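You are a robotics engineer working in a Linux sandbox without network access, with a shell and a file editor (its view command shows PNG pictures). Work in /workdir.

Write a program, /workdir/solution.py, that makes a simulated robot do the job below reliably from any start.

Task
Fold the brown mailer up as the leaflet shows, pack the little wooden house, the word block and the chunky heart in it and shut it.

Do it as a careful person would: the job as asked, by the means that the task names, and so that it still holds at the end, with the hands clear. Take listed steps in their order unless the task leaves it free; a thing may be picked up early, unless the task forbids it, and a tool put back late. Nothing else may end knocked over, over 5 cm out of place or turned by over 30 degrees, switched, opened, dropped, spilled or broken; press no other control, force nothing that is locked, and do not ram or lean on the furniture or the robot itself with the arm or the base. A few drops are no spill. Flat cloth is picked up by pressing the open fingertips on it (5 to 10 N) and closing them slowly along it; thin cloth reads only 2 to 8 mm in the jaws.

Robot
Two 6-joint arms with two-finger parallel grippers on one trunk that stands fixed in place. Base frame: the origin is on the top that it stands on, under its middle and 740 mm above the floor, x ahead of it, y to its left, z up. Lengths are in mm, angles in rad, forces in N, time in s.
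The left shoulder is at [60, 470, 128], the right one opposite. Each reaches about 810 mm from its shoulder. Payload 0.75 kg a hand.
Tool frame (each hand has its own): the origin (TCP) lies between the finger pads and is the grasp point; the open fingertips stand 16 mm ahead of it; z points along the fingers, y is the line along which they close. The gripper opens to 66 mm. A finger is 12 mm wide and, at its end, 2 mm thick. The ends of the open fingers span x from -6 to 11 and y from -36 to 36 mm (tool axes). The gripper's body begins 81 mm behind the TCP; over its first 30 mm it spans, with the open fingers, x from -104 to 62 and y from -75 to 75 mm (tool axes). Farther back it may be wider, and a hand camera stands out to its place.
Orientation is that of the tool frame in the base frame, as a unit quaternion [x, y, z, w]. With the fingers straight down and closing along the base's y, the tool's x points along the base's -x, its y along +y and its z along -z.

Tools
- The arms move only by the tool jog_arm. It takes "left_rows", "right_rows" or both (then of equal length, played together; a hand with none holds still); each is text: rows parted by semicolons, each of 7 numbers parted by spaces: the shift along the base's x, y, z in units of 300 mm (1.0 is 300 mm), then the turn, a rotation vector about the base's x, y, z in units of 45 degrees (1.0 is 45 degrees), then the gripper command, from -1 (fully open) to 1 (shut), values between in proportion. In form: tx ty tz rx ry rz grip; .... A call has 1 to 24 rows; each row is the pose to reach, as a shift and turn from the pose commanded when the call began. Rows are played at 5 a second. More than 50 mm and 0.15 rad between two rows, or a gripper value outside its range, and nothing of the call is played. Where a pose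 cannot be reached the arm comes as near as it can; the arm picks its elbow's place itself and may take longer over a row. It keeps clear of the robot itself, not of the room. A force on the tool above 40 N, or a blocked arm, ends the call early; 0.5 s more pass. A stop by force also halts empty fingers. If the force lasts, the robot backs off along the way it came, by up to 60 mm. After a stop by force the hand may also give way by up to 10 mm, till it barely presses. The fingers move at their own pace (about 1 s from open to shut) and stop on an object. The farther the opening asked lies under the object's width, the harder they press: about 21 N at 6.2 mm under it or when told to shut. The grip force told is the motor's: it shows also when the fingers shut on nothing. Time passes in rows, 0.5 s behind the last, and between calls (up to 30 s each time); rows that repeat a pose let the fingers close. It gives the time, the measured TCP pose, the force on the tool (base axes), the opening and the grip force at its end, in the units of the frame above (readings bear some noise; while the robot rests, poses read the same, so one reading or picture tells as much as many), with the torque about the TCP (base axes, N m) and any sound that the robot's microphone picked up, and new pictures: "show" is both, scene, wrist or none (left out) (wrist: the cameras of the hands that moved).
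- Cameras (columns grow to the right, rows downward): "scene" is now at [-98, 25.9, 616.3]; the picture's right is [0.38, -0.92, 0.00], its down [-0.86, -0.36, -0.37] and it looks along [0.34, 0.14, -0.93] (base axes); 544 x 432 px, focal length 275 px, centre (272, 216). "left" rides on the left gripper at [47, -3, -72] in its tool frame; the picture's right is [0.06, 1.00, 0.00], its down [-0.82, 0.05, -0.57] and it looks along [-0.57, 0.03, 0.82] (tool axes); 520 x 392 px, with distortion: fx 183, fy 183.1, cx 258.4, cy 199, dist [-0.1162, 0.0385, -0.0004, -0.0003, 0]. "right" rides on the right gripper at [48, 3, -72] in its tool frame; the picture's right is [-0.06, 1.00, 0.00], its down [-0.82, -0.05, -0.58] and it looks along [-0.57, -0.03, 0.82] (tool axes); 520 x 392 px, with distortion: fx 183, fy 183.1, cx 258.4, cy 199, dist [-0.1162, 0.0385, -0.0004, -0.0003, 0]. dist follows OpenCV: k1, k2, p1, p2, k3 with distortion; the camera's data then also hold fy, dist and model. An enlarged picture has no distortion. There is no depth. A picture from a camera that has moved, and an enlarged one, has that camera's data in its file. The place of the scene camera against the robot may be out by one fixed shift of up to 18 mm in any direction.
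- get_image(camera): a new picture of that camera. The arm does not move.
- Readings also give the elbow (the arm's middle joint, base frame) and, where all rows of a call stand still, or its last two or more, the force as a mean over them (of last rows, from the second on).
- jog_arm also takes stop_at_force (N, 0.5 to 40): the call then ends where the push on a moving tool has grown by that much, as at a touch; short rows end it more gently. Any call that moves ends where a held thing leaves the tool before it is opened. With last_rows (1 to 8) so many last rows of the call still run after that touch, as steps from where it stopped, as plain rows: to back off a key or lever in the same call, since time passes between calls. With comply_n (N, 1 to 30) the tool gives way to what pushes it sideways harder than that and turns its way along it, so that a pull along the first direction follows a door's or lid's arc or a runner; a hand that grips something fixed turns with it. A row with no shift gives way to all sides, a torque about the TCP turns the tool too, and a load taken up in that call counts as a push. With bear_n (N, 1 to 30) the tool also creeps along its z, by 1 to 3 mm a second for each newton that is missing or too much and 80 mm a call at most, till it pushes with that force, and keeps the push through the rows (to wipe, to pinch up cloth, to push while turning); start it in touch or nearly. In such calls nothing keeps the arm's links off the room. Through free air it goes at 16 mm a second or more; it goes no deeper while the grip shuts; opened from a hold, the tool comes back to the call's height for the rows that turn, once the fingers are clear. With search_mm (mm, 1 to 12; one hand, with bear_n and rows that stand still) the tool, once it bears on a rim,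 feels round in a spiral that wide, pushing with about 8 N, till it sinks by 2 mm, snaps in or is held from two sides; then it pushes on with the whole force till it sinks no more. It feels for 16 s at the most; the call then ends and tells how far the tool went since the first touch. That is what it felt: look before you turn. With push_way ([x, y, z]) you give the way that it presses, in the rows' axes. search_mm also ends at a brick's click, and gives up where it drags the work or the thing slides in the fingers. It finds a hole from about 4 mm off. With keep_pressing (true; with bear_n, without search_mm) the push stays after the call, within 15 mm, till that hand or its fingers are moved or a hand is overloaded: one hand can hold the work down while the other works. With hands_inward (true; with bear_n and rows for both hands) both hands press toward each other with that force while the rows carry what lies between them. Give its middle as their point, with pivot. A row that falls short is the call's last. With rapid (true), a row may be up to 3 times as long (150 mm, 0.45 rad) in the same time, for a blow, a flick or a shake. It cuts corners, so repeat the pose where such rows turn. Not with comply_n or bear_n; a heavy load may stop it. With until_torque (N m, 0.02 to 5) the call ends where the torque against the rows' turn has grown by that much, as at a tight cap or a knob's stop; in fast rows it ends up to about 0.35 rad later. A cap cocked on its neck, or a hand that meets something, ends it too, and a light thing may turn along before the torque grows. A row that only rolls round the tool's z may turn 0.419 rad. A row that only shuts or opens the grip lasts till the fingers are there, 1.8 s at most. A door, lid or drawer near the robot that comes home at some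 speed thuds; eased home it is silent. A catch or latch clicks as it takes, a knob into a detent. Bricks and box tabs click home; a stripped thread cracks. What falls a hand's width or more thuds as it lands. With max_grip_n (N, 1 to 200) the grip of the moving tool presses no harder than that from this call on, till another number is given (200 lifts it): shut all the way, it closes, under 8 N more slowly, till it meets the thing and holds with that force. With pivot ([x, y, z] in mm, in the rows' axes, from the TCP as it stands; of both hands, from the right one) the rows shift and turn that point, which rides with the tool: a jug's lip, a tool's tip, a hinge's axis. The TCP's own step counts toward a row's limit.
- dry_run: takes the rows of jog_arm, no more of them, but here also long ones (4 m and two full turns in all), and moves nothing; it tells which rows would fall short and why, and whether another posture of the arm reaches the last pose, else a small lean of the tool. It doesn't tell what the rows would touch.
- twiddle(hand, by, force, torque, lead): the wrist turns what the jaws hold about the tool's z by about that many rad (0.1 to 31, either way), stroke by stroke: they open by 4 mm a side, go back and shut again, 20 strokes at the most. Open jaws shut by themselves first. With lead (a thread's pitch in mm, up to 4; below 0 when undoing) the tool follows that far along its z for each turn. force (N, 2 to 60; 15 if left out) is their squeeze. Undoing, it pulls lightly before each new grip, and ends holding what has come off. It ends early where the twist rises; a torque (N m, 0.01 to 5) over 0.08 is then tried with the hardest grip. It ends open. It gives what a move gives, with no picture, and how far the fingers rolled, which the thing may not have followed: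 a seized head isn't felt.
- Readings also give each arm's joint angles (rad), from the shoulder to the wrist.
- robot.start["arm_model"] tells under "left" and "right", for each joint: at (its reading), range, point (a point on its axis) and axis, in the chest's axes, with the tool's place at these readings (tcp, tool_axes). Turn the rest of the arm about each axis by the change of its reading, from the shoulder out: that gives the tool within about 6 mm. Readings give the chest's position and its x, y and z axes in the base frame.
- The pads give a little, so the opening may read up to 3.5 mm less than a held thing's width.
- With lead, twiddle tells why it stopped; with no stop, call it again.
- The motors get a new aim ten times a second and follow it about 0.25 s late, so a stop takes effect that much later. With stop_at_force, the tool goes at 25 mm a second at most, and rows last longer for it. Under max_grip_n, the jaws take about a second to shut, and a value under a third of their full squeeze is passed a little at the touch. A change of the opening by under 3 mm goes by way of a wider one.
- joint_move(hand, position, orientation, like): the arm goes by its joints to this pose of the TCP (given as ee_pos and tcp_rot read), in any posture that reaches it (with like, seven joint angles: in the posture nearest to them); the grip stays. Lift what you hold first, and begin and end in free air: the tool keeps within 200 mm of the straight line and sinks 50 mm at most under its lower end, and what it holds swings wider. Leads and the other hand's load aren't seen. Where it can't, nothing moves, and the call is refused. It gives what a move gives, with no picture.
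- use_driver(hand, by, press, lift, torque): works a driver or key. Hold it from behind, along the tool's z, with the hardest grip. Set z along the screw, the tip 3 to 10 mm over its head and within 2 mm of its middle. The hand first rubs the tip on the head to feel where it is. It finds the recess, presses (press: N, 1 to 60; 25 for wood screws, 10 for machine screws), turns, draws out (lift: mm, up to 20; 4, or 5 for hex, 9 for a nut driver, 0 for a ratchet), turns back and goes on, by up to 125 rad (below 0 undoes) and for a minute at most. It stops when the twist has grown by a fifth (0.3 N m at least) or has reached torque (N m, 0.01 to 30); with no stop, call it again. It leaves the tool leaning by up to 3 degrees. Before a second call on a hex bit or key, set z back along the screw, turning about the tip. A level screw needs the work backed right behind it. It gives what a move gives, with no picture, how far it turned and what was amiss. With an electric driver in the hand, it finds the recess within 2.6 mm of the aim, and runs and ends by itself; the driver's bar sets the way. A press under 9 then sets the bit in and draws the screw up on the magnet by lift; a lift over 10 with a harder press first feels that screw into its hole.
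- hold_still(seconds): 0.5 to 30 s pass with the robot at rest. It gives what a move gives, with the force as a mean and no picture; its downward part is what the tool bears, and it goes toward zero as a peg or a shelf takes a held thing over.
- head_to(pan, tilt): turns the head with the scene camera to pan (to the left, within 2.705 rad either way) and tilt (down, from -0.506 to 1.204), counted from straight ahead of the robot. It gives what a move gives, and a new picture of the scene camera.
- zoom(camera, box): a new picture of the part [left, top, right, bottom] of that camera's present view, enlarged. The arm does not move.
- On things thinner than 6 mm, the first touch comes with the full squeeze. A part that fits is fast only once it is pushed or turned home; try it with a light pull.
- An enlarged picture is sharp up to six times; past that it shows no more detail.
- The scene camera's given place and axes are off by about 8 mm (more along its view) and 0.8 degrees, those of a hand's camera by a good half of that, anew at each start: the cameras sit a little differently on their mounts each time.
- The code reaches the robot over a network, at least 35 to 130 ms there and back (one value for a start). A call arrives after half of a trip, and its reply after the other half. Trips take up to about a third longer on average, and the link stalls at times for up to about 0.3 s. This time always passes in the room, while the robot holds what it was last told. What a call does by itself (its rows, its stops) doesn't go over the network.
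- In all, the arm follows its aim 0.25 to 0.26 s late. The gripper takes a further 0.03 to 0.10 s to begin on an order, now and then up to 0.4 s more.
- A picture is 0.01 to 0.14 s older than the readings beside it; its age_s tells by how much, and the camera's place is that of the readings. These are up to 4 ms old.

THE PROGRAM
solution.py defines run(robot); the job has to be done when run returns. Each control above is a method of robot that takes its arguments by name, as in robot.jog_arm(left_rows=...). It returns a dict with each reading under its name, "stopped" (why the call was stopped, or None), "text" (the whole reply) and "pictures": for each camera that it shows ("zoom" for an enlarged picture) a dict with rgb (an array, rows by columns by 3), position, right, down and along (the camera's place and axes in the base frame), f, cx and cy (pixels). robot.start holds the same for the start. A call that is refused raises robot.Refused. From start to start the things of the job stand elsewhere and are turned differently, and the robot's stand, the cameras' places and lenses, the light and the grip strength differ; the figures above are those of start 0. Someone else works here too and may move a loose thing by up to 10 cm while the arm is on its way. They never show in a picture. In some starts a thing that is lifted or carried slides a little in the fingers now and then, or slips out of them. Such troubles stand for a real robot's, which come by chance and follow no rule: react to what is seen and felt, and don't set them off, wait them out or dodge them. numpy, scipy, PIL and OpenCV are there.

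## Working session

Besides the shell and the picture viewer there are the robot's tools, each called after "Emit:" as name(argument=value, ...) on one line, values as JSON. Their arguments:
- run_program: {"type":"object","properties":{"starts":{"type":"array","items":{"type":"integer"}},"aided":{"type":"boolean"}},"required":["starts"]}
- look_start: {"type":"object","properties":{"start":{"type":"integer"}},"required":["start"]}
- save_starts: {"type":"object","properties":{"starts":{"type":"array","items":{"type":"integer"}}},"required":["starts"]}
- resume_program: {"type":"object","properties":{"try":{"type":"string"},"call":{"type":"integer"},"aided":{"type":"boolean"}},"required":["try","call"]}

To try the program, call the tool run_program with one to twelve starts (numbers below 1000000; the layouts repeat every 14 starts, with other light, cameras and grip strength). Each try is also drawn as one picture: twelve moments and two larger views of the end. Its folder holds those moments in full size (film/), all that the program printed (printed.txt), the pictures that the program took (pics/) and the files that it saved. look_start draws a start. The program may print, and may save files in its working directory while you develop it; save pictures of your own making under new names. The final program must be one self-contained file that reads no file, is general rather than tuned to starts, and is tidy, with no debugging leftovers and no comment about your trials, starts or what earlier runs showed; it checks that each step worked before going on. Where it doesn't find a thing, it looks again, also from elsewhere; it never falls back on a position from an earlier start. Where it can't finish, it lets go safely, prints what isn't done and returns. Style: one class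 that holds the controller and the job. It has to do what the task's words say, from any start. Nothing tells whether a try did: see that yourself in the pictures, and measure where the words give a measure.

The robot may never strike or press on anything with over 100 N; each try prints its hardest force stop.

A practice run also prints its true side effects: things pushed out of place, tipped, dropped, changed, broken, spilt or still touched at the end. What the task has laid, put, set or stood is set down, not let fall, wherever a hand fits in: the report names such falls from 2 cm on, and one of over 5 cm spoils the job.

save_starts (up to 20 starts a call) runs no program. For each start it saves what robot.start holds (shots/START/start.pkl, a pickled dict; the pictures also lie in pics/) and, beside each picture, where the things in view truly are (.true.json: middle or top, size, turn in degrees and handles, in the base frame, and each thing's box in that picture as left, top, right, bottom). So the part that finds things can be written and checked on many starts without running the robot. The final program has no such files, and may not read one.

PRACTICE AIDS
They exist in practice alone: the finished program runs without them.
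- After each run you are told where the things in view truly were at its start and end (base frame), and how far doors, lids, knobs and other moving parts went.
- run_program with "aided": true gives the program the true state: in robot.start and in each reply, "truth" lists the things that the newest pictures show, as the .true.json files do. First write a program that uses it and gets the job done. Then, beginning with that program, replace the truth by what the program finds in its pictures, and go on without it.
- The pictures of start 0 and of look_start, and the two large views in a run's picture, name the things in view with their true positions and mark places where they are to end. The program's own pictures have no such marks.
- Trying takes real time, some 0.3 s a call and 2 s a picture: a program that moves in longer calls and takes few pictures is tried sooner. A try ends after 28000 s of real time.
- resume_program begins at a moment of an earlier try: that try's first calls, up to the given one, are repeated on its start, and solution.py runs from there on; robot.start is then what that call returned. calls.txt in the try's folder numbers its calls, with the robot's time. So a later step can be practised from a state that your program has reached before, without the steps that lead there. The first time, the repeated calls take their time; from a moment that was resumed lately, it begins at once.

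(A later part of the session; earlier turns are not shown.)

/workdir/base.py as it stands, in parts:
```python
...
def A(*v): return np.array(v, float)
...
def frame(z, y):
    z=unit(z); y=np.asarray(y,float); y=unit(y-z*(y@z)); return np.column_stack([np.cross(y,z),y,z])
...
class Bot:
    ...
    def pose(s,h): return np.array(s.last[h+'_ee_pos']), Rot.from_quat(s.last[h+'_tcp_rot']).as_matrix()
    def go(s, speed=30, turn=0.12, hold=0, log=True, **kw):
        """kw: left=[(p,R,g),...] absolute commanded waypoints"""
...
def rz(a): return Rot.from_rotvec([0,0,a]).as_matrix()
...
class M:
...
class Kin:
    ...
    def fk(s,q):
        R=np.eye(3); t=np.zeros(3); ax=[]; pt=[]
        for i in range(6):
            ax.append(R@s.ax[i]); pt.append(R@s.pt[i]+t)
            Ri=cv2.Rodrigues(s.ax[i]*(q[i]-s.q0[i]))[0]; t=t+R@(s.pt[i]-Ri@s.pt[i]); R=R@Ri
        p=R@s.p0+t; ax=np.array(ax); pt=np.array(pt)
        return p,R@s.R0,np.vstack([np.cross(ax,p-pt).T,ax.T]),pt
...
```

```bash
cd /workdir; ls -la runs/013_start1 runs/013_start15 | head -30; cat > rect.py <<'EOF'
import pickle,sys,numpy as np,cv2
from base import *
def project(pic,P):
    d=P-pic['position']; z=d@pic['along']; x=d@pic['right']/z; y=d@pic['down']/z
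    if 'dist' in pic:
        k1,k2,p1,p2,k3=pic['dist']; r2=x*x+y*y; k=1+k1*r2+k2*r2*r2+k3*r2**3
        x,y=x*k+2*p1*x*y+p2*(r2+2*x*x), y*k+p1*(r2+2*y*y)+2*p2*x*y
    return np.stack([pic['cx']+pic['f']*x,pic['cy']+pic.get('fy',pic['f'])*y],-1)
if __name__=='__main__':
    am,tr,D=pickle.load(open('runs/013_start1/data.pkl','rb'))
    c=A(250,-113,0);R=rz(np.radians(86))
    S=3.4
    xs=np.arange(-240,240,1/S); ys=np.arange(280,-130,-1/S)
    X,Y=np.meshgrid(xs,ys); P=np.stack([X,Y,np.full_like(X,3)],-1)@R.T+c
    acc=np.zeros(X.shape+(3,)); W=np.zeros(X.shape)
    for k,(n,pic) in enumerate([d for d in D if d[0]=='zoom']):
        uv=project(pic,P).astype(np.float32)-0.5
        im=cv2.remap(pic['rgb'],uv[...,0],uv[...,1],cv2.INTER_CUBIC)
        w=np.clip(np.minimum(np.minimum(uv[...,0],543-uv[...,0]),np.minimum(uv[...,1],431-uv[...,1])),0,50)*(1 if k<8 else 0.01)
        acc+=im*w[...,None]; W+=w
    im=(acc/(W[...,None]+1e-9)).astype(np.uint8)
    cv2.imwrite('v/top.png',im[...,::-1])
EOF
python3 rect.py
```

```text
runs/013_start1:
total 25496
drwxr-xr-x  4 agent agent     4096 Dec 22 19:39 .
drwxr-xr-x 15 agent agent     4096 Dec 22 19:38 ..
-rw-r--r--  1 agent agent      764 Jan  1  1970 calls.txt
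-rw-r--r--  1 agent agent 24733834 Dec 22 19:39 data.pkl
drwxr-xr-x  2 agent agent     4096 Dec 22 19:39 film
-rw-r--r--  1 agent agent  1336748 Jan  1  1970 film.png
drwxr-xr-x  2 agent agent     4096 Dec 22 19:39 pics
-rw-r--r--  1 agent agent      623 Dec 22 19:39 printed.txt
-rw-r--r--  1 agent agent     7307 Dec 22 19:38 solution.py

runs/013_start15:
total 25444
drwxr-xr-x  4 agent agent     4096 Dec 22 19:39 .
drwxr-xr-x 15 agent agent     4096 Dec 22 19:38 ..
-rw-r--r--  1 agent agent      764 Jan  1  1970 calls.txt
-rw-r--r--  1 agent agent 24732737 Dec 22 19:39 data.pkl
drwxr-xr-x  2 agent agent     4096 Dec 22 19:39 film
-rw-r--r--  1 agent agent  1286067 Jan  1  1970 film.png
drwxr-xr-x  2 agent agent     4096 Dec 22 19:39 pics
-rw-r--r--  1 agent agent      624 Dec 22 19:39 printed.txt
-rw-r--r--  1 agent agent     7307 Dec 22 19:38 solution.py
```

View /workdir/v/top.png

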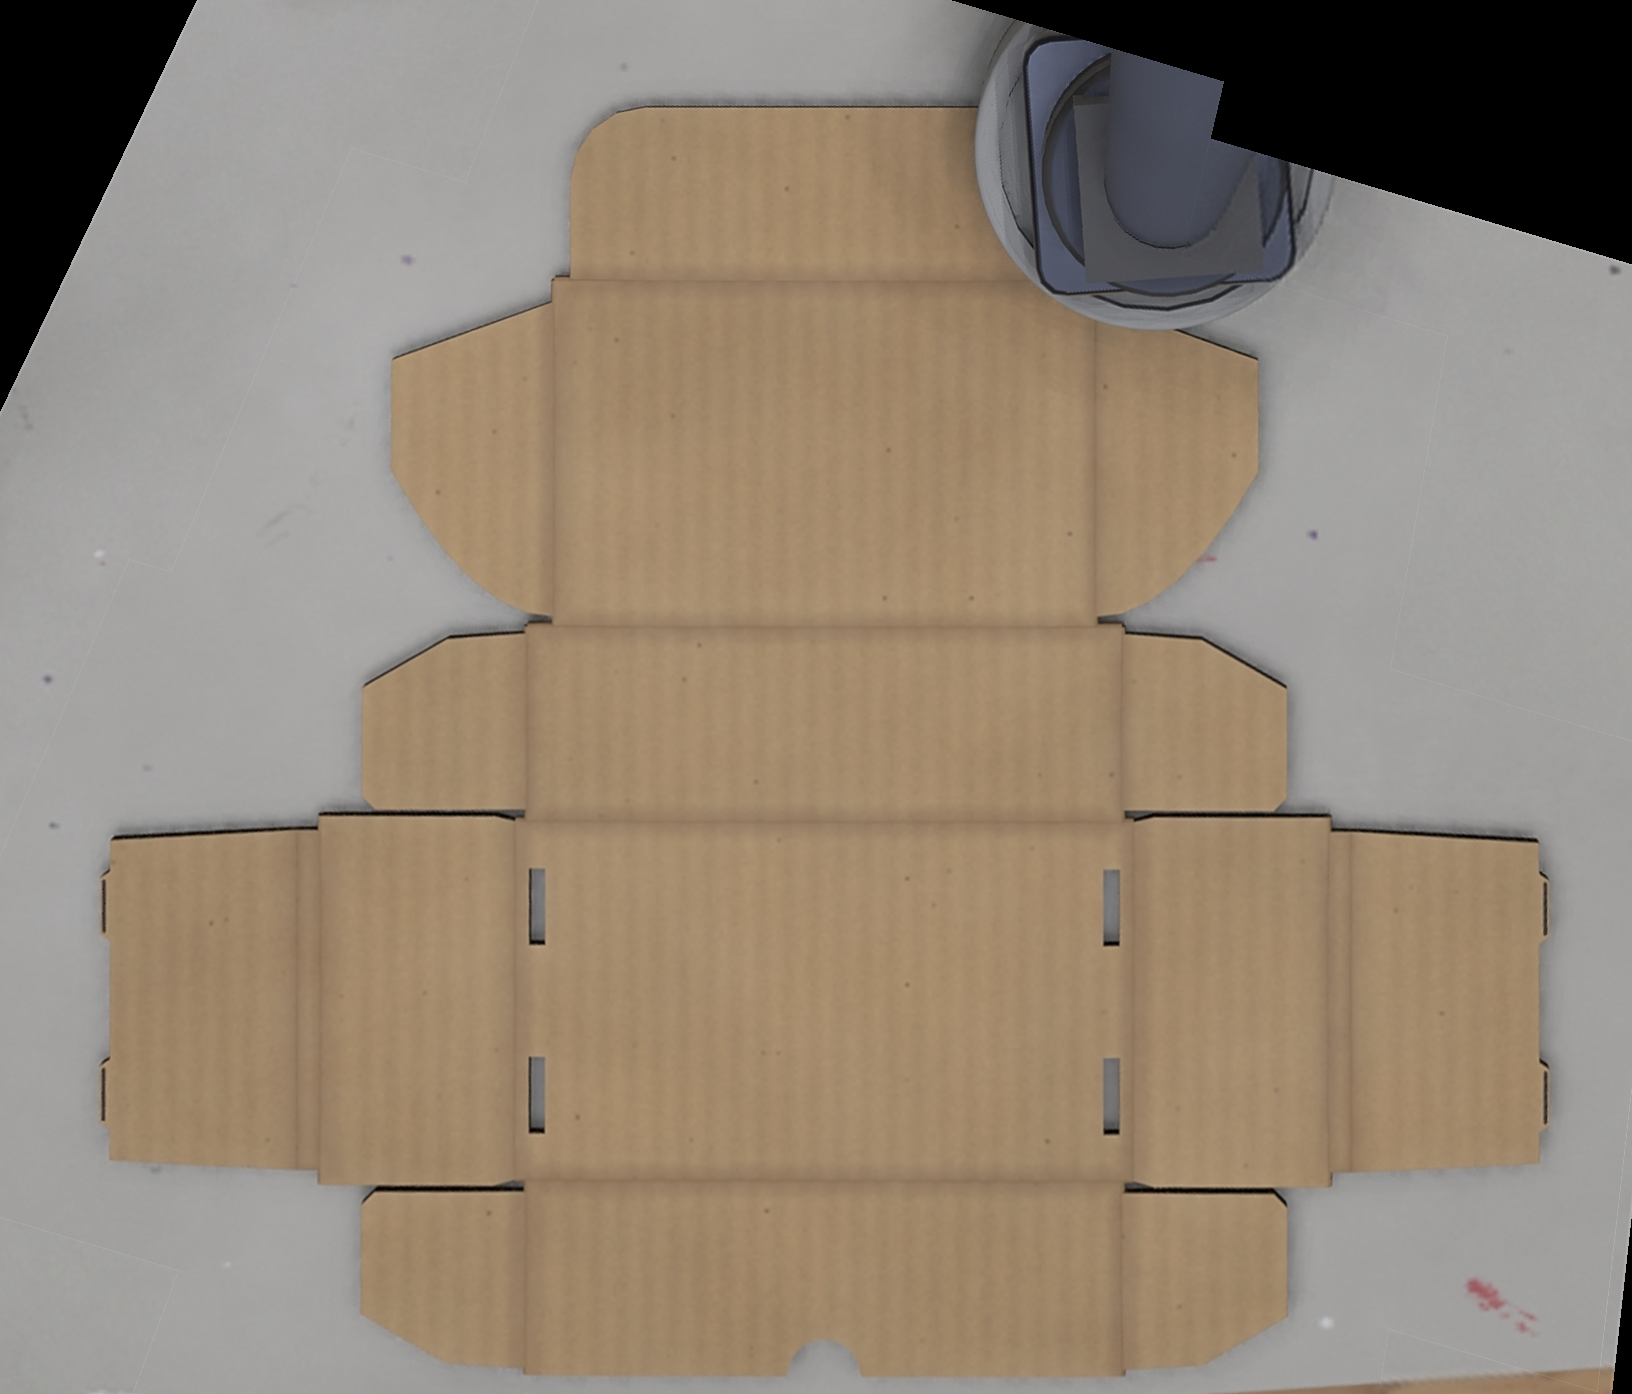

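```bash
cd /workdir
python3 - <<'EOF'
import json,numpy as np,collections
acc=collections.defaultdict(list)
for i in range(14):
    t={x['name']:x for x in json.load(open(f'shots/{i}/pics/000_scene.true.json'))['things']}
    m=t['brown mailer'];a=np.radians(m['yaw']);R=np.array([[np.cos(a),np.sin(a)],[-np.sin(a),np.cos(a)]])
    for k,v in t.items():
        if 'pivot' in v:
            p=R@(np.array(v['pivot'][:2])-m['centre'][:2]); acc[k.replace('left ','').replace('right ','')].append(np.abs(p))
for k,v in acc.items(): print(k,len(v),np.mean(v,0).round(2))
EOF
cat > geo.py <<'EOF'
import numpy as np
HALF=[(0,-98.8),(5.4,-100.2),(9.4,-104.2),(10.8,-109.6),(87.5,-109.6),(87.5,-107.5),(111,-106),(135.4,-91.8),(135.4,-59.6),(131.5,-55.7),(131.5,-54.2),(147.8,-54.2),(147.8,-49.8),(208.8,-47),(208.8,47),(147.8,49.8),(147.8,54.2),(131.5,54.2),(131.5,55.7),(135.4,59.6),(135.4,91.8),(111,106),(87.5,107.5),(87.5,110),(87,113.5),(103,122),(114,135),(126.7,156),(126.7,187.5),(79.5,204),(79.5,210.5),(74.3,210.5),(74.3,238),(71,250),(62.5,258.3),(51,261.4),(0,261.4)]
OUT=np.array(HALF+[(-x,y) for x,y in HALF[::-1][1:-1]])
EOF
cat > fit0.py <<'EOF'
import pickle,sys
from base import *
from rect import project
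from geo import OUT
from scipy.optimize import least_squares
from scipy.ndimage import map_coordinates,gaussian_filter
def samples(step=4):
    P=[];T=[]
    for a,b in zip(OUT,np.roll(OUT,-1,0)):
        L=np.linalg.norm(b-a)
        if L<7: continue
        n=int(L/step)
        for t in (np.arange(n)+.5)/n: P.append(np.r_[a+(b-a)*t,3]);T.append(np.r_[(b-a)/L,0])
    for sx in(1,-1):
        for sy in (1,-1):
            for y in (20,24,28,32,35):
                P.append([sx*81.5,sy*y,3]);T.append([0,sx,0]);P.append([sx*86.2,sy*y,3]);T.append([0,-sx,0])
    return np.array(P),np.array(T)
def moved(pic,x):
    R=Rot.from_rotvec(x[3:6]/200).as_matrix(); q=dict(pic)
    for k in('right','down','along'): q[k]=R@pic[k]
    q['position']=pic['position']+x[:3]; return q
def fit(pic,c,R,x0=None):
    P,T=samples(); P=P@R.T+c; T=T@R.T; N=np.cross(T,[0,0,1])
    rgb=pic['rgb'].astype(float); F=rgb[...,0]-rgb[...,2]; V=rgb.sum(2); H,W=F.shape
    dark=cv2.dilate(cv2.morphologyEx((V<200).astype(np.uint8),cv2.MORPH_OPEN,np.ones((7,7),np.uint8)),np.ones((7,7),np.uint8))
    x=np.zeros(6) if x0 is None else x0.copy()
    for rng in (24,24,16,10,6,4,3,3):
        Fs=gaussian_filter(F,max(.5,rng/14)); q=moved(pic,x); d=P-q['position']
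        uv=project(q,P); t=project(q,P+T)-uv; t/=np.linalg.norm(t,axis=1)[:,None]; n=np.c_[-t[:,1],t[:,0]]
        n*=np.sign(((project(q,P+N)-uv)*n).sum(1))[:,None]
        ok=(d@q['along']>0.45*np.linalg.norm(d,axis=1))&(uv>5).all(1)&(uv<[W-5,H-5]).all(1)
        s=np.arange(-rng,rng+.1,.5); S=uv[:,None]+n[:,None]*s[None,:,None]-.5
        v=map_coordinates(Fs,[S[...,1],S[...,0]],order=1,mode='nearest'); g=-(v[:,2:]-v[:,:-2]); 
        g*=1-map_coordinates(dark,[S[:,1:-1,1],S[:,1:-1,0]],order=0,mode='nearest')
        k=np.clip((g*np.exp(-.5*(s[1:-1]/rng)**2)).argmax(1),1,g.shape[1]-2); i=np.arange(len(k)); a,b_,c_=g[i,k-1],g[i,k],g[i,k+1]
        off=s[1:-1][k]+.5*np.clip(.5*(a-c_)/(a-2*b_+c_-1e-9),-1,1); ok&=b_>(3 if rng>8 else 6)
        tg=(uv+n*off[:,None])[ok]; nn=n[ok]; PP=P[ok]
        r=least_squares(lambda x:np.r_[((project(moved(pic,x),PP)-tg)*nn).sum(1),x*.02],x,loss='cauchy',f_scale=max(.4,rng/7)); x=r.x
    res=r.fun[:-6]; inl=np.abs(res)<.8
    cov=np.linalg.inv(r.jac.T@r.jac)
    return x,inl.sum(),len(res),np.sqrt(np.mean(res[inl]**2)),cov
def draw(pic,c,R,col,im):
    P,_=samples(2); P=P@R.T+c; d=P-pic['position']; ok=d@pic['along']>.4*np.linalg.norm(d,axis=1)
    for u,v in project(pic,P[ok]):
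        if 0<=u<im.shape[1] and 0<=v<im.shape[0]: im[int(v),int(u)]=col
if __name__=='__main__':
    run=sys.argv[1]
    am,tr,D=pickle.load(open(f'runs/{run}/data.pkl','rb')); c=A(250,-113,0);R=rz(np.radians(86)); ims=[]; out=[]
    for d in D[8:]:
        pic=d[1]; x,ni,n,rms,cov=fit(pic,c,R)
        im=pic['rgb'].copy(); draw(pic,c,R,(255,0,0),im); draw(moved(pic,x),c,R,(0,255,0),im); ims.append(im[:392,:520])
        if d[0]=='zoom': print('scene',x[:3],np.degrees(x[3:]/200),ni,n,rms); continue
        h=d[0]; p=np.array(d[2][h+'_ee_pos']); Rt=Rot.from_quat(d[2][h+'_tcp_rot']).as_matrix(); tip=p+Rt[:,2]*16
        dR=Rot.from_rotvec(x[3:]/200).as_matrix(); e=pic['position']+x[:3]+dR@(tip-pic['position'])-tip
        print(h[0],'tip',tip,'tiperr',e,'rot tool',np.degrees(Rt.T@x[3:]/200),ni,n,round(rms,2),'q',np.array(d[2][h+'_joint angles'])[[0,1,3,4,5,6]])
        out.append((h,d[2],pic|{'rgb':None},x,ni,n,cov))
    pickle.dump((am,out),open(f'fit_{run}.pkl','wb'))
    cv2.imwrite('v/a.png',np.vstack([np.hstack([ims[i] for i in r]) for r in ((1,2,5),(10,17,20))])[...,::-1])
EOF
python3 fit0.py 013_start1
```

```text
brown mailer front ear 23 [87.43 81.8 ]
brown mailer inner wall 19 [154.49   0.75]
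brown mailer wall top 20 [147.79   0.53]
brown mailer outer wall 22 [90.75  0.59]
brown mailer back ear 12 [87.44 81.72]
brown mailer front wall 8 [ 0.41 52.61]
brown mailer back wall 7 [ 0.44 52.38]
brown mailer lid wing 5 [ 79.5  158.86]
brown mailer lid 3 [  0.33 109.8 ]
brown mailer tuck flap 1 [  0.75 211.46]
scene [-12.1  -0.4  -4.2] [-0.2  0.   0. ] 354 379 0.2406369993585276
l tip [260.1  35.9 128.7] tiperr [-1.3  2.8  0.2] rot tool [ 1.7  0.4 -1.4] 288 311 0.27 q [ 1.1  0.3  1.4  0.1  1.2 -0.6]
l tip [257.8  31.1  56.1] tiperr [0.7 3.  1.3] rot tool [ 1.   0.1 -2.2] 256 261 0.25 q [ 1.   0.3  1.8  0.5  0.7 -1. ]
l tip [256.6 -10.1  67.8] tiperr [-1.   3.8  0.1] rot tool [ 1.7  0.6 -1.2] 273 282 0.29 q [ 1.2  0.6  1.1  0.   1.4 -0.5]
l tip [260.4  77.8  42.7] tiperr [2.  1.7 2.6] rot tool [ 0.4 -0.4 -2.3] 248 264 0.28 q [ 0.9  0.2  2.1  1.   0.6 -1.6]
l tip [259.1  81.7  41.3] tiperr [2.4 4.  1. ] rot tool [-0.7 -0.3 -2.4] 301 310 0.24 q [ 0.9  0.2  2.1  1.   0.6 -2.9]
l tip [261.4  78.9  42.1] tiperr [4.5 1.  3.1] rot tool [ 0.7  0.8 -2.3] 212 225 0.25 q [ 0.9  0.2  2.1  1.   0.5 -0.2]
l tip [314.4  29.1  60.4] tiperr [0.3 2.6 3.9] rot tool [ 0.7 -1.1 -1.7] 243 258 0.27 q [ 0.8  0.5  1.5  0.6  1.1 -1.6]
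l tip [204.4  36.3  49.1] tiperr [ 3.3  4.9 -1.9] rot tool [ 0.1  1.6 -2.3] 201 213 0.29 q [ 1.3  0.2  2.  -0.2  0.5  0.3]
l tip [251.4 -66.   68.7] tiperr [0.6 4.  0.5] rot tool [ 1.4  0.6 -1.8] 169 175 0.26 q [ 1.2  0.6  1.3  0.2  1.  -0.6]
l tip [299.  -98.5  60.7] tiperr [0.4 4.6 2.5] rot tool [ 1.2 -0.7 -1.1] 226 233 0.3 q [ 1.1  1.1  0.3  0.3  1.6 -1.2]
l tip [299.4 -98.3  60.1] tiperr [0.4 4.7 2.3] rot tool [ 1.3 -0.8 -0.8] 212 216 0.29 q [ 1.1  1.1  0.3  0.3  1.6 -1.2]
l tip [260.9   9.4  72.9] tiperr [-0.6  3.5 -0.1] rot tool [ 1.9  0.6 -0.6] 289 307 0.3 q [ 1.2  0.7  0.9 -0.1  1.7 -0.5]
l tip [257.4   1.7  77.8] tiperr [ 2.4  6.6 -0.4] rot tool [-1.1 -0.7 -1.7] 202 207 0.24 q [ 1.1  0.4  1.5  0.2  1.  -2.9]
l tip [257.1   3.3  83.8] tiperr [4.4 3.4 0.2] rot tool [-1.3  1.8 -2. ] 155 165 0.25 q [1.1 0.4 1.5 0.2 1.  1.6]
l tip [259.   29.8  59.9] tiperr [0.8 3.3 0.9] rot tool [ 1.   0.2 -2.3] 246 256 0.24 q [ 1.   0.3  1.8  0.5  0.7 -0.9]
r tip [ 240.3 -260.7  133.9] tiperr [5.6 6.9 1.1] rot tool [-0.5  0.1  0.3] 312 334 0.26 q [ 0.8 -0.3  2.2  0.1  1.1 -0.8]
r tip [ 239.5 -253.7   76.3] tiperr [5.8 7.2 3.7] rot tool [-0.4 -0.1  0.4] 266 270 0.28 q [ 0.6 -0.3  2.5  0.6  0.8 -1.4]
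r tip [ 241.7 -215.4   70.6] tiperr [5.4 6.5 0.2] rot tool [-0.6  0.2  0.3] 265 279 0.28 q [ 0.9 -0.   2.1  0.   1.1 -0.6]
r tip [ 236.9 -302.6   56.7] tiperr [6.8 7.3 4.9] rot tool [-0.2 -0.2  0.3] 274 295 0.27 q [ 0.2 -0.3  2.7  1.   0.9 -2. ]
r tip [ 235.5 -303.    54.8] tiperr [ 8.9 -1.1 -2. ] rot tool [-0.5  0.2  0.2] 213 221 0.27 q [ 0.2 -0.3  2.7  1.   0.9 -0.6]
r tip [ 232.7 -302.5   55.6] tiperr [-2.   8.5  5.3] rot tool [ 0.2 -0.1  0.3] 297 324 0.26 q [ 0.2 -0.3  2.7  0.9  0.9 -3.1]
r tip [ 296.9 -259.9   62.6] tiperr [2.5 9.3 3.5] rot tool [-0.3 -0.3  0.3] 217 237 0.26 q [ 0.4  0.   2.2  0.6  1.1 -2. ]
r tip [ 188.  -250.9   61.6] tiperr [8.6 2.8 2.5] rot tool [-0.4  0.4  0.6] 201 218 0.26 q [ 1.1 -0.5  2.7 -0.1  0.5  0.2]
r tip [ 247.5 -159.8   70.4] tiperr [5.4 6.6 2.7] rot tool [-0.6  0.1  0.4] 151 161 0.24 q [ 0.9 -0.   2.2  0.3  0.8 -0.7]
r tip [ 335.9 -117.4   59.2] tiperr [-2.6  8.3  3. ] rot tool [-0.2 -0.5  0.1] 182 190 0.26 q [ 0.7  0.4  1.5  0.3  1.3 -1.9]
r tip [ 341.1 -122.2   50.7] tiperr [5.7 5.3 1.4] rot tool [-0.6  0.4  0.2] 141 142 0.22 q [ 0.9  0.4  1.5 -0.   1.2 -0.6]
r tip [ 244.7 -234.    85.3] tiperr [ 5.5  6.1 -1.6] rot tool [-0.7  0.1  0.2] 286 307 0.29 q [ 1.   0.   2.  -0.1  1.3 -0.5]
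r tip [ 245.2 -226.9   88.2] tiperr [ 2.  -7.1 -2.7] rot tool [0.2 0.6 0.4] 153 163 0.21 q [ 0.7 -0.2  2.3  0.3  0.9  1.3]
r tip [ 244.4 -226.6   88.4] tiperr [-8.2  1.7  0.3] rot tool [ 0.3 -0.2  0.3] 221 227 0.24 q [ 0.8 -0.2  2.3  0.3  0.9 -3.1]
r tip [ 239.1 -254.3   72.8] tiperr [5.5 7.3 3.4] rot tool [-0.4 -0.1  0.4] 265 272 0.27 q [ 0.6 -0.3  2.5  0.6  0.8 -1.3]
```

View /workdir/v/a.png

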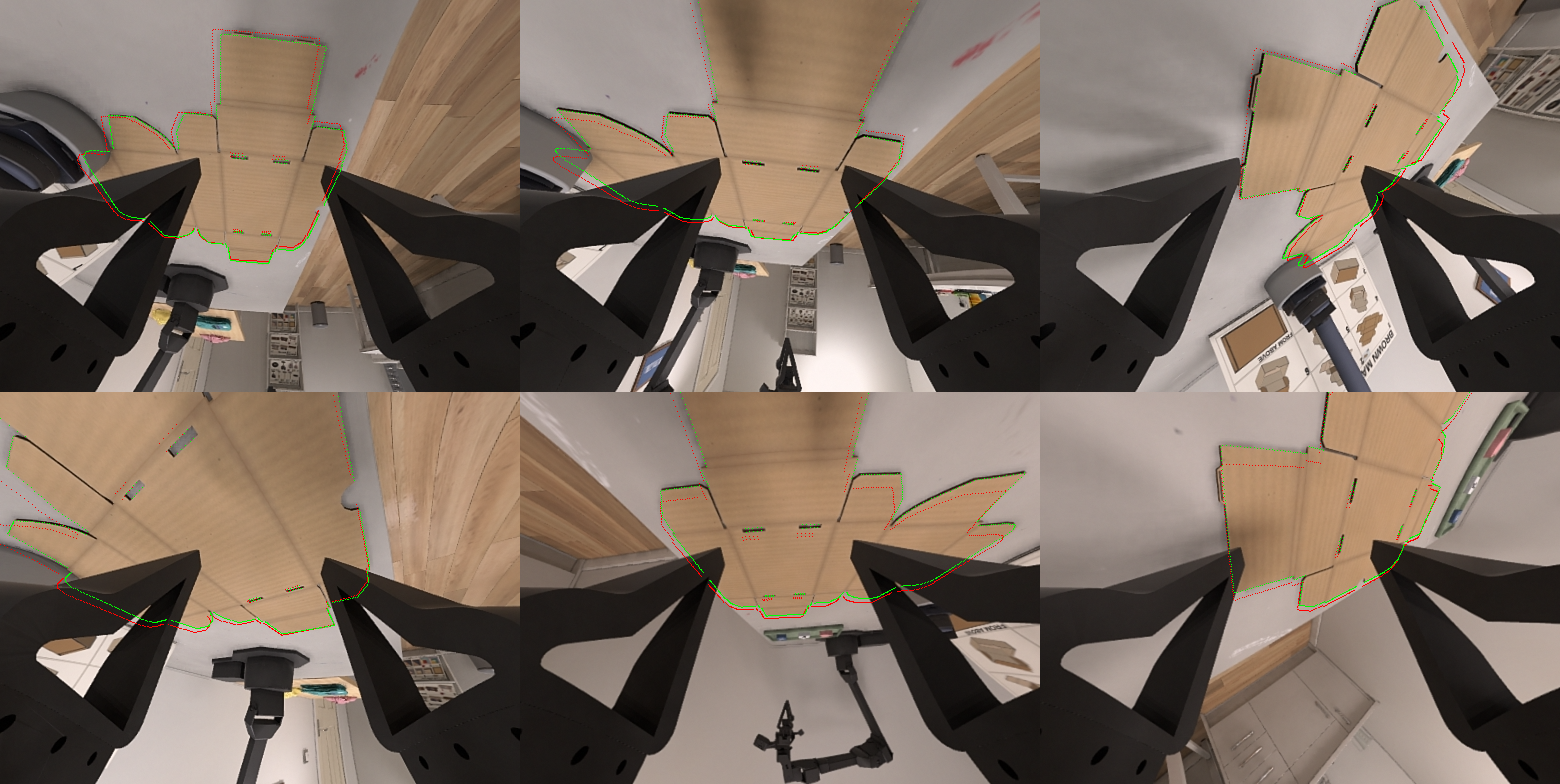

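```bash
cd /workdir; python3 fit0.py 013_start15 | cut -c1-90 | sed -n '1,3p;17,19p'; cat > cal0.py <<'EOF'
import pickle,sys
from base import *
from scipy.optimize import least_squares
np.set_printoptions(precision=2)
for run in ('013_start1','013_start15'):
  am,out=pickle.load(open(f'fit_{run}.pkl','rb'))
  for h in('left','right'):
    K=Kin({'arm_model':am},h); rows=[]
    for o in out:
        if o[0]!=h: continue
        _,rd,pic,x,ni,n,cov=o
        q=np.array(rd[h+'_joint angles'])[[0,1,3,4,5,6]]; p,R,J,pt=K.fk(q)
        pr=np.array(rd[h+'_ee_pos']); Rr=Rot.from_quat(rd[h+'_tcp_rot']).as_matrix()
        tip=pr+Rr[:,2]*16; w=x[3:]/200; e=x[:3]+np.cross(w,tip-pic['position'])
        ax=J[3:].T; Jt=np.vstack([np.cross(ax,tip-pt).T,ax.T*100])
        cam=pic['position']; Mt=np.block([[Rr,np.cross(Rr.T,tip-cam).T/100],[np.zeros((3,3)),Rr]])
        Wt=np.zeros((6,3)); Wt[0,0]=Wt[1,1]=1; Wt[:3,2]=np.cross([0,0,1],tip-A(250,-113,0))/100; Wt[5,2]=1
        # gravity torques (unit masses): upper arm, forearm, hand
        cs=[(.8,(pt[1]+pt[2])/2,2),(.8,(pt[2]+pt[4])/2,4),(.9,pt[4]+Rr[:,2]*90,6)]
        tau=np.array([sum(m*np.cross(c-pt[i],[0,0,-9.8])@ax[i] for m,c,k in cs if i<k) for i in range(6)])/1000
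        rows.append((np.r_[e,w*100],Jt,Mt,Wt,tau,p-pr))
    y=np.concatenate([r[0] for r in rows])
    print(run,h,'fk-read max',np.abs([r[5] for r in rows]).max(0))
    for name,f in (('mount',lambda r:np.c_[r[2],r[3]]),('mount+off',lambda r:np.c_[r[2],r[3],r[1]/57.3]),('+flex',lambda r:np.c_[r[2],r[3],r[1]/57.3,r[1]*r[4]/57.3])):
        X=np.vstack([f(r) for r in rows]); n=X.shape[1]
        lam=np.r_[[.1]*3,[.4]*3,[1.,1,1],[.15]*6,[.3]*6][:n]*.5
        s=np.linalg.lstsq(np.r_[X,np.diag(lam)],np.r_[y,np.zeros(n)],rcond=None)[0]; res=(y-X@s).reshape(-1,6)
        print('  ',name,'rms',np.sqrt((res**2).mean(0)),'max',np.abs(res).max(0)[:3],'\n      mount',s[:6],'w',s[6:9],'off',s[9:15],'flex',s[15:])
EOF
python3 cal0.py
```

```text
scene [-7.5 -3.1  0.7] [-0.2 -0.6 -0.2] 353 375 0.23697342116511405
l tip [259.7  37.7 126.9] tiperr [-2.   1.9  4.8] rot tool [ 1.4  0.3 -1. ] 285 304 0.27 q
l tip [256.3  30.6  54.1] tiperr [0.1 3.7 5.8] rot tool [ 0.8 -0.1 -1.9] 251 254 0.26 q [ 
r tip [ 240.5 -261.6  134.6] tiperr [ 1.3 10.  -7.5] rot tool [-0.6  0.   0.3] 302 312 0.2
r tip [ 240.  -254.4   75.6] tiperr [ 1.7 13.2 -3.3] rot tool [-0.4 -0.2  0.4] 267 277 0.2
r tip [ 241.5 -216.6   70.5] tiperr [ 1.1  8.2 -8.9] rot tool [-0.6  0.1  0.3] 265 269 0.3
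013_start1 left fk-read max [0.62 0.63 0.85]
   mount rms [1.06 1.06 1.35 1.25 1.71 1.  ] max [2.25 1.84 3.01] 
      mount [-1.54 -3.09 -0.82  0.87  0.28 -4.22] w [ 0.9   3.91 -1.32] off [] flex []
   mount+off rms [0.18 0.16 0.14 0.08 0.12 0.14] max [0.32 0.34 0.27] 
      mount [-1.93 -2.23 -1.11 -0.26  0.74  0.06] w [ 0.19 -0.16 -0.77] off [-0.96 -0.11  0.33  1.74  0.8   0.4 ] flex []
   +flex rms [0.18 0.14 0.13 0.09 0.12 0.15] max [0.36 0.3  0.22] 
      mount [-1.93 -2.19 -1.41 -0.24  0.74  0.08] w [ 0.14 -0.07 -0.7 ] off [-0.96  0.03  0.18  1.7   0.8   0.37] flex [ 0.   -0.01  0.03 -0.24 -0.03  0.01]
013_start1 right fk-read max [0.47 0.41 0.69]
   mount rms [0.47 1.06 0.59 0.45 0.55 0.2 ] max [0.88 2.36 1.72] 
      mount [-6.93 -5.06  0.02 -0.52  0.07  0.7 ] w [0.31 0.9  0.2 ] off [] flex []
   mount+off rms [0.2  0.33 0.43 0.2  0.24 0.11] max [0.38 1.09 1.2 ] 
      mount [-7.08 -5.11  1.33 -0.33  0.3   0.2 ] w [0.52 0.83 0.28] off [-0.23 -0.22 -0.04  0.33  0.42  0.  ] flex []
   +flex rms [0.17 0.33 0.37 0.23 0.22 0.13] max [0.35 1.04 0.94] 
      mount [-7.1  -5.1   1.73 -0.3   0.28  0.18] w [0.21 0.29 0.2 ] off [-0.24 -0.01  0.14  0.36  0.56 -0.03] flex [-0.   -0.02 -0.11  0.12  0.3  -0.  ]
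013_start15 left fk-read max [0.47 0.65 0.72]
   mount rms [1.09 1.1  1.33 1.24 1.7  1.05] max [2.2  1.88 3.  ] 
      mount [-2.66 -3.31 -5.07  0.48  0.01 -3.47] w [ 0.44  3.53 -1.24] off [] flex []
   mount+off rms [0.16 0.18 0.13 0.1  0.12 0.09] max [0.39 0.28 0.28] 
      mount [-3.08 -2.74 -5.54 -0.65  0.45  0.11] w [ 0.17 -0.21 -0.59] off [-0.9  -0.04  0.24  1.73  0.83  0.01] flex []
   +flex rms [0.17 0.17 0.13 0.11 0.12 0.08] max [0.41 0.27 0.25] 
      mount [-3.08 -2.72 -5.69 -0.64  0.45  0.11] w [ 0.14 -0.12 -0.55] off [-0.9   0.06  0.17  1.72  0.83 -0.01] flex [-0.   -0.01  0.01 -0.1   0.02  0.02]
013_start15 right fk-read max [0.61 0.6  0.67]
   mount rms [0.52 1.3  0.75 0.48 0.55 0.21] max [1.07 3.   2.26] 
      mount [-8.   -0.44  8.97 -0.51 -0.01  0.73] w [0.27 0.93 0.22] off [] flex []
   mount+off rms [0.33 0.52 0.56 0.22 0.27 0.15] max [0.93 1.58 1.47] 
      mount [-8.14 -0.66 10.65 -0.32  0.23 -0.15] w [0.54 0.84 0.35] off [-0.22 -0.3  -0.03  0.3   0.48  0.3 ] flex []
   +flex rms [0.33 0.52 0.52 0.24 0.23 0.17] max [0.91 1.55 1.27] 
      mount [-8.18 -0.62 11.03 -0.26  0.23 -0.14] w [0.28 0.36 0.32] off [-0.24 -0.15  0.24  0.36  0.61  0.24] flex [ 0.   -0.02 -0.13  0.2   0.21  0.04]
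```

```bash
cd /workdir
cat > e.py <<'EOF'
def run(robot):
    import pickle
    b=Bot(robot); m=M(robot.start); D=[]; rng=np.random.default_rng(0)
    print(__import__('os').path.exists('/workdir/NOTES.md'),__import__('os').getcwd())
    RL=frame([0,-.5,-1],[1,0,0]); RR=frame([0,.5,-1],[-1,0,0])
    P={'left':A(230,90,130),'right':A(230,-230,130)}; R={'left':RL,'right':RR}
    def rec(): D.append({h:(b.cmd[h],b.last[h+'_joint angles'],b.last[h+'_ft_force'],b.pose(h)) for h in P})
    b.go(**{h:(P[h],R[h]) for h in P},hold=3,log=False); rec()
    for d in ([0,0,1],[0,1,0],[1,0,0]):
        for k in list(range(1,8))+list(range(6,-8,-1))+list(range(-6,1)):
            b.go(**{h:(P[h]+A(*d)*k*2.5,) for h in P},log=False); rec()
    for i in range(40):
        b.go(**{h:(P[h]+rng.uniform(-50,50,3),Rot.from_rotvec(rng.uniform(-.3,.3,3)).as_matrix()@R[h]) for h in P},log=False,hold=i%2*2); rec()
    pickle.dump((robot.start['arm_model'],D),open('data.pkl','wb'))
EOF
cat base.py e.py > solution.py
```

```text
(no output)
```

Emit:
run_program(starts=[4,10], aided=true)

```text
start 4: the program ran to its end; ended at 140 s after 125 calls; force stops 0; side effects: none; picture: runs/014_start4/film.png
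truly, at the start (base frame, mm): brown mailer middle [210.0, -47.0, 2.0], turned 83.0 degrees; little wooden house middle [73.0, 295.0, 13.0], turned -14.0 degrees; brown mailer inside top [206.0, -47.0, 3.0], turned 83.0 degrees; word block middle [153.0, 283.0, 13.0], turned -103.0 degrees; chunky heart middle [-7.0, 306.0, 13.0], turned -90.0 degrees; order tray middle [73.0, 295.0, 8.0], turned -98.0 degrees; brown mailer left inner wall middle [189.0, -228.0, 2.0], turned to 0.0 degrees (shut 90.0, open 0.0); brown mailer left front ear middle [276.0, -166.0, 2.0], turned to -0.0 degrees (shut 90.0, open 0.0); brown mailer left wall top middle [192.0, -197.0, 2.0], turned to 0.0 degrees (shut 90.0, open 0.0); brown mailer right inner wall middle [232.0, 134.0, 2.0], turned to 0.0 degrees (shut 90.0, open 0.0); brown mailer left outer wall middle [196.0, -166.0, 2.0], turned to -0.0 degrees (shut 90.0, open 0.0); brown mailer right wall top middle [228.0, 103.0, 2.0], turned to 0.0 degrees (shut 90.0, open 0.0); brown mailer right outer wall middle [224.0, 72.0, 2.0], turned to -0.0 degrees (shut 90.0, open 0.0)
truly, at the end (base frame, mm): brown mailer middle [210.0, -47.0, 2.0], turned 83.0 degrees; little wooden house middle [73.0, 295.0, 13.0], turned -14.0 degrees; brown mailer inside top [206.0, -47.0, 3.0], turned 83.0 degrees; word block middle [153.0, 283.0, 13.0], turned -103.0 degrees; chunky heart middle [-7.0, 306.0, 13.0], turned -90.0 degrees; brown mailer right inner wall middle [232.0, 134.0, 2.0], turned to 0.0 degrees (shut 90.0, open 0.0); brown mailer right wall top middle [228.0, 103.0, 2.0], turned to 0.0 degrees (shut 90.0, open 0.0); brown mailer right outer wall middle [224.0, 72.0, 2.0], turned to -0.0 degrees (shut 90.0, open 0.0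); brown mailer right back ear middle [144.0, 72.0, 2.0], turned to 0.0 degrees (shut 90.0, open 0.0); brown mailer right front ear middle [302.0, 53.0, 2.0], turned to -0.0 degrees (shut 90.0, open 0.0); brown mailer left inner wall middle [189.0, -228.0, 2.0], turned to 0.0 degrees (shut 90.0, open 0.0); brown mailer left wall top middle [192.0, -197.0, 2.0], turned to 0.0 degrees (shut 90.0, open 0.0); brown mailer left outer wall middle [196.0, -166.0, 2.0], turned to -0.0 degrees (shut 90.0, open 0.0); brown mailer right lid wing middle [62.0, 71.0, 2.0], turned to 0.0 degrees (shut 90.0, open 0.0); brown mailer left front ear middle [276.0, -166.0, 2.0], turned to -0.0 degrees (shut 90.0, open 0.0); brown mailer left back ear middle [118.0, -147.0, 2.0], turned to 0.0 degrees (shut 90.0, open 0.0)
truly, parts that move: brown mailer left inner wall turns from 90 (shut) to 0 (open) degrees: 0 at the start, 0 to 0 on the way, 0 at the end; brown mailer left front ear turns from 90 (shut) to 0 (open) degrees: -0 at the start, -0 to -0 on the way, -0 at the end; brown mailer left wall top turns from 90 (shut) to 0 (open) degrees: 0 at the start, 0 to 0 on the way, 0 at the end; brown mailer right inner wall turns from 90 (shut) to 0 (open) degrees: 0 at the start, 0 to 0 on the way, 0 at the end; brown mailer left outer wall turns from 90 (shut) to 0 (open) degrees: -0 at the start, -0 to -0 on the way, -0 at the end; brown mailer right wall top turns from 90 (shut) to 0 (open) degrees: 0 at the start, 0 to 0 on the way, 0 at the end; brown mailer right outer wall turns from 90 (shut) to 0 (open) degrees: -0 at the start, -0 to -0 on the way, -0 at the end; brown mailer right front ear turns from 90 (shut) to 0 (open) degrees: -0 at the start, -0 to -0 on the way, -0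 at the end
True /workdir/runs/014_start4

start 10: the program ran to its end; ended at 140 s after 125 calls; force stops 0; side effects: none; picture: runs/014_start10/film.png
truly, at the start (base frame, mm): brown mailer middle [109.0, 121.0, 2.0], turned -86.0 degrees; little wooden house middle [258.0, -273.0, 13.0], turned 176.0 degrees; brown mailer inside top [113.0, 122.0, 3.0], turned -86.0 degrees; word block middle [178.0, -276.0, 13.0], turned 87.0 degrees; chunky heart middle [338.0, -269.0, 13.0], turned 100.0 degrees; brown mailer right lid wing middle [276.0, 32.0, 2.0], turned to 0.0 degrees (shut 90.0, open 0.0); brown mailer right back ear middle [196.0, 16.0, 2.0], turned to 0.0 degrees (shut 90.0, open 0.0); brown mailer lid middle [269.0, 132.0, 2.0], turned to -0.0 degrees (shut 90.0, open 0.0); brown mailer tuck flap middle [345.0, 137.0, 2.0], turned to -0.0 degrees (shut 90.0, open 0.0); mailer leaflet middle [497.0, 102.0, 133.0], turned -86.0 degrees; brown mailer back wall middle [190.0, 127.0, 2.0], turned to -0.0 degrees (shut 90.0, open 0.0); brown mailer right wall top middle [119.0, -30.0, 2.0], turned to 0.0 degrees (shut 90.0, open 0.0); brown mailer right outer wall middle [117.0, 2.0, 2.0], turned to -0.0 degrees (shut 90.0, open 0.0); brown mailer right inner wall middle [121.0, -61.0, 2.0], turned to 0.0 degrees (shut 90.0, open 0.0); brown mailer left lid wing middle [263.0, 232.0, 2.0], turned to 0.0 degrees (shut 90.0, open 0.0); brown mailer right front ear middle [37.0, 6.0, 2.0], turned to -0.0 degrees (shut 90.0, open 0.0)
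truly, at the end (base frame, mm): brown mailer middle [109.0, 121.0, 2.0], turned -86.0 degrees; little wooden house middle [258.0, -273.0, 13.0], turned 176.0 degrees; brown mailer inside top [113.0, 122.0, 3.0], turned -86.0 degrees; word block middle [178.0, -276.0, 13.0], turned 87.0 degrees; chunky heart middle [338.0, -269.0, 13.0], turned 100.0 degrees; brown mailer right lid wing middle [276.0, 32.0, 2.0], turned to 0.0 degrees (shut 90.0, open 0.0); brown mailer lid middle [269.0, 132.0, 2.0], turned to -0.0 degrees (shut 90.0, open 0.0); brown mailer back wall middle [190.0, 127.0, 2.0], turned to -0.0 degrees (shut 90.0, open 0.0); brown mailer tuck flap middle [345.0, 137.0, 2.0], turned to -0.0 degrees (shut 90.0, open 0.0); brown mailer right back ear middle [196.0, 16.0, 2.0], turned to 0.0 degrees (shut 90.0, open 0.0); order tray middle [258.0, -273.0, 8.0], turned 92.0 degrees; brown mailer left lid wing middle [263.0, 232.0, 2.0], turned to 0.0 degrees (shut 90.0, open 0.0); brown mailer right outer wall middle [117.0, 2.0, 2.0], turned to -0.0 degrees (shut 90.0, open 0.0); brown mailer left back ear middle [182.0, 237.0, 2.0], turned to 0.0 degrees (shut 90.0, open 0.0); brown mailer right wall top middle [119.0, -30.0, 2.0], turned to 0.0 degrees (shut 90.0, open 0.0); mailer leaflet middle [497.0, 102.0, 133.0], turned -86.0 degrees
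truly, parts that move: brown mailer right lid wing turns from 90 (shut) to 0 (open) degrees: 0 at the start, 0 to 0 on the way, 0 at the end; brown mailer right back ear turns from 90 (shut) to 0 (open) degrees: 0 at the start, 0 to 0 on the way, 0 at the end; brown mailer lid turns from 90 (shut) to 0 (open) degrees: -0 at the start, -0 to -0 on the way, -0 at the end; brown mailer tuck flap turns from 90 (shut) to 0 (open) degrees: -0 at the start, -0 to -0 on the way, -0 at the end; brown mailer back wall turns from 90 (shut) to 0 (open) degrees: -0 at the start, -0 to -0 on the way, -0 at the end; brown mailer right wall top turns from 90 (shut) to 0 (open) degrees: 0 at the start, 0 to 0 on the way, 0 at the end; brown mailer right outer wall turns from 90 (shut) to 0 (open) degrees: -0 at the start, -0 to -0 on the way, -0 at the end; brown mailer right inner wall turns from 90 (shut) to 0 (open) degrees: 0 at the start, 0 to 0 on the way, 0 at the end
True /workdir/runs/014_start10
   >> the right upper arm leant on something, up to 10 N
   >> the right upper arm leant on something, up to 24 N
   >> the right upper arm leant on something, up to 25 N
   >> the right upper arm leant on something, up to 14 N
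   >> the right upper arm leant on something, up to 7 N
   >> the right upper arm leant on something, up to 8 N
   >> the right upper arm leant on something, up to 13 N
   >> the right upper arm leant on something, up to 41 N
   >> hardest press of base, trunk or arm so far: 40 N
STOPPED stopped in row 1 (right hand): the arm was blocked (upper arm on something outside); the commanded pose is now
```

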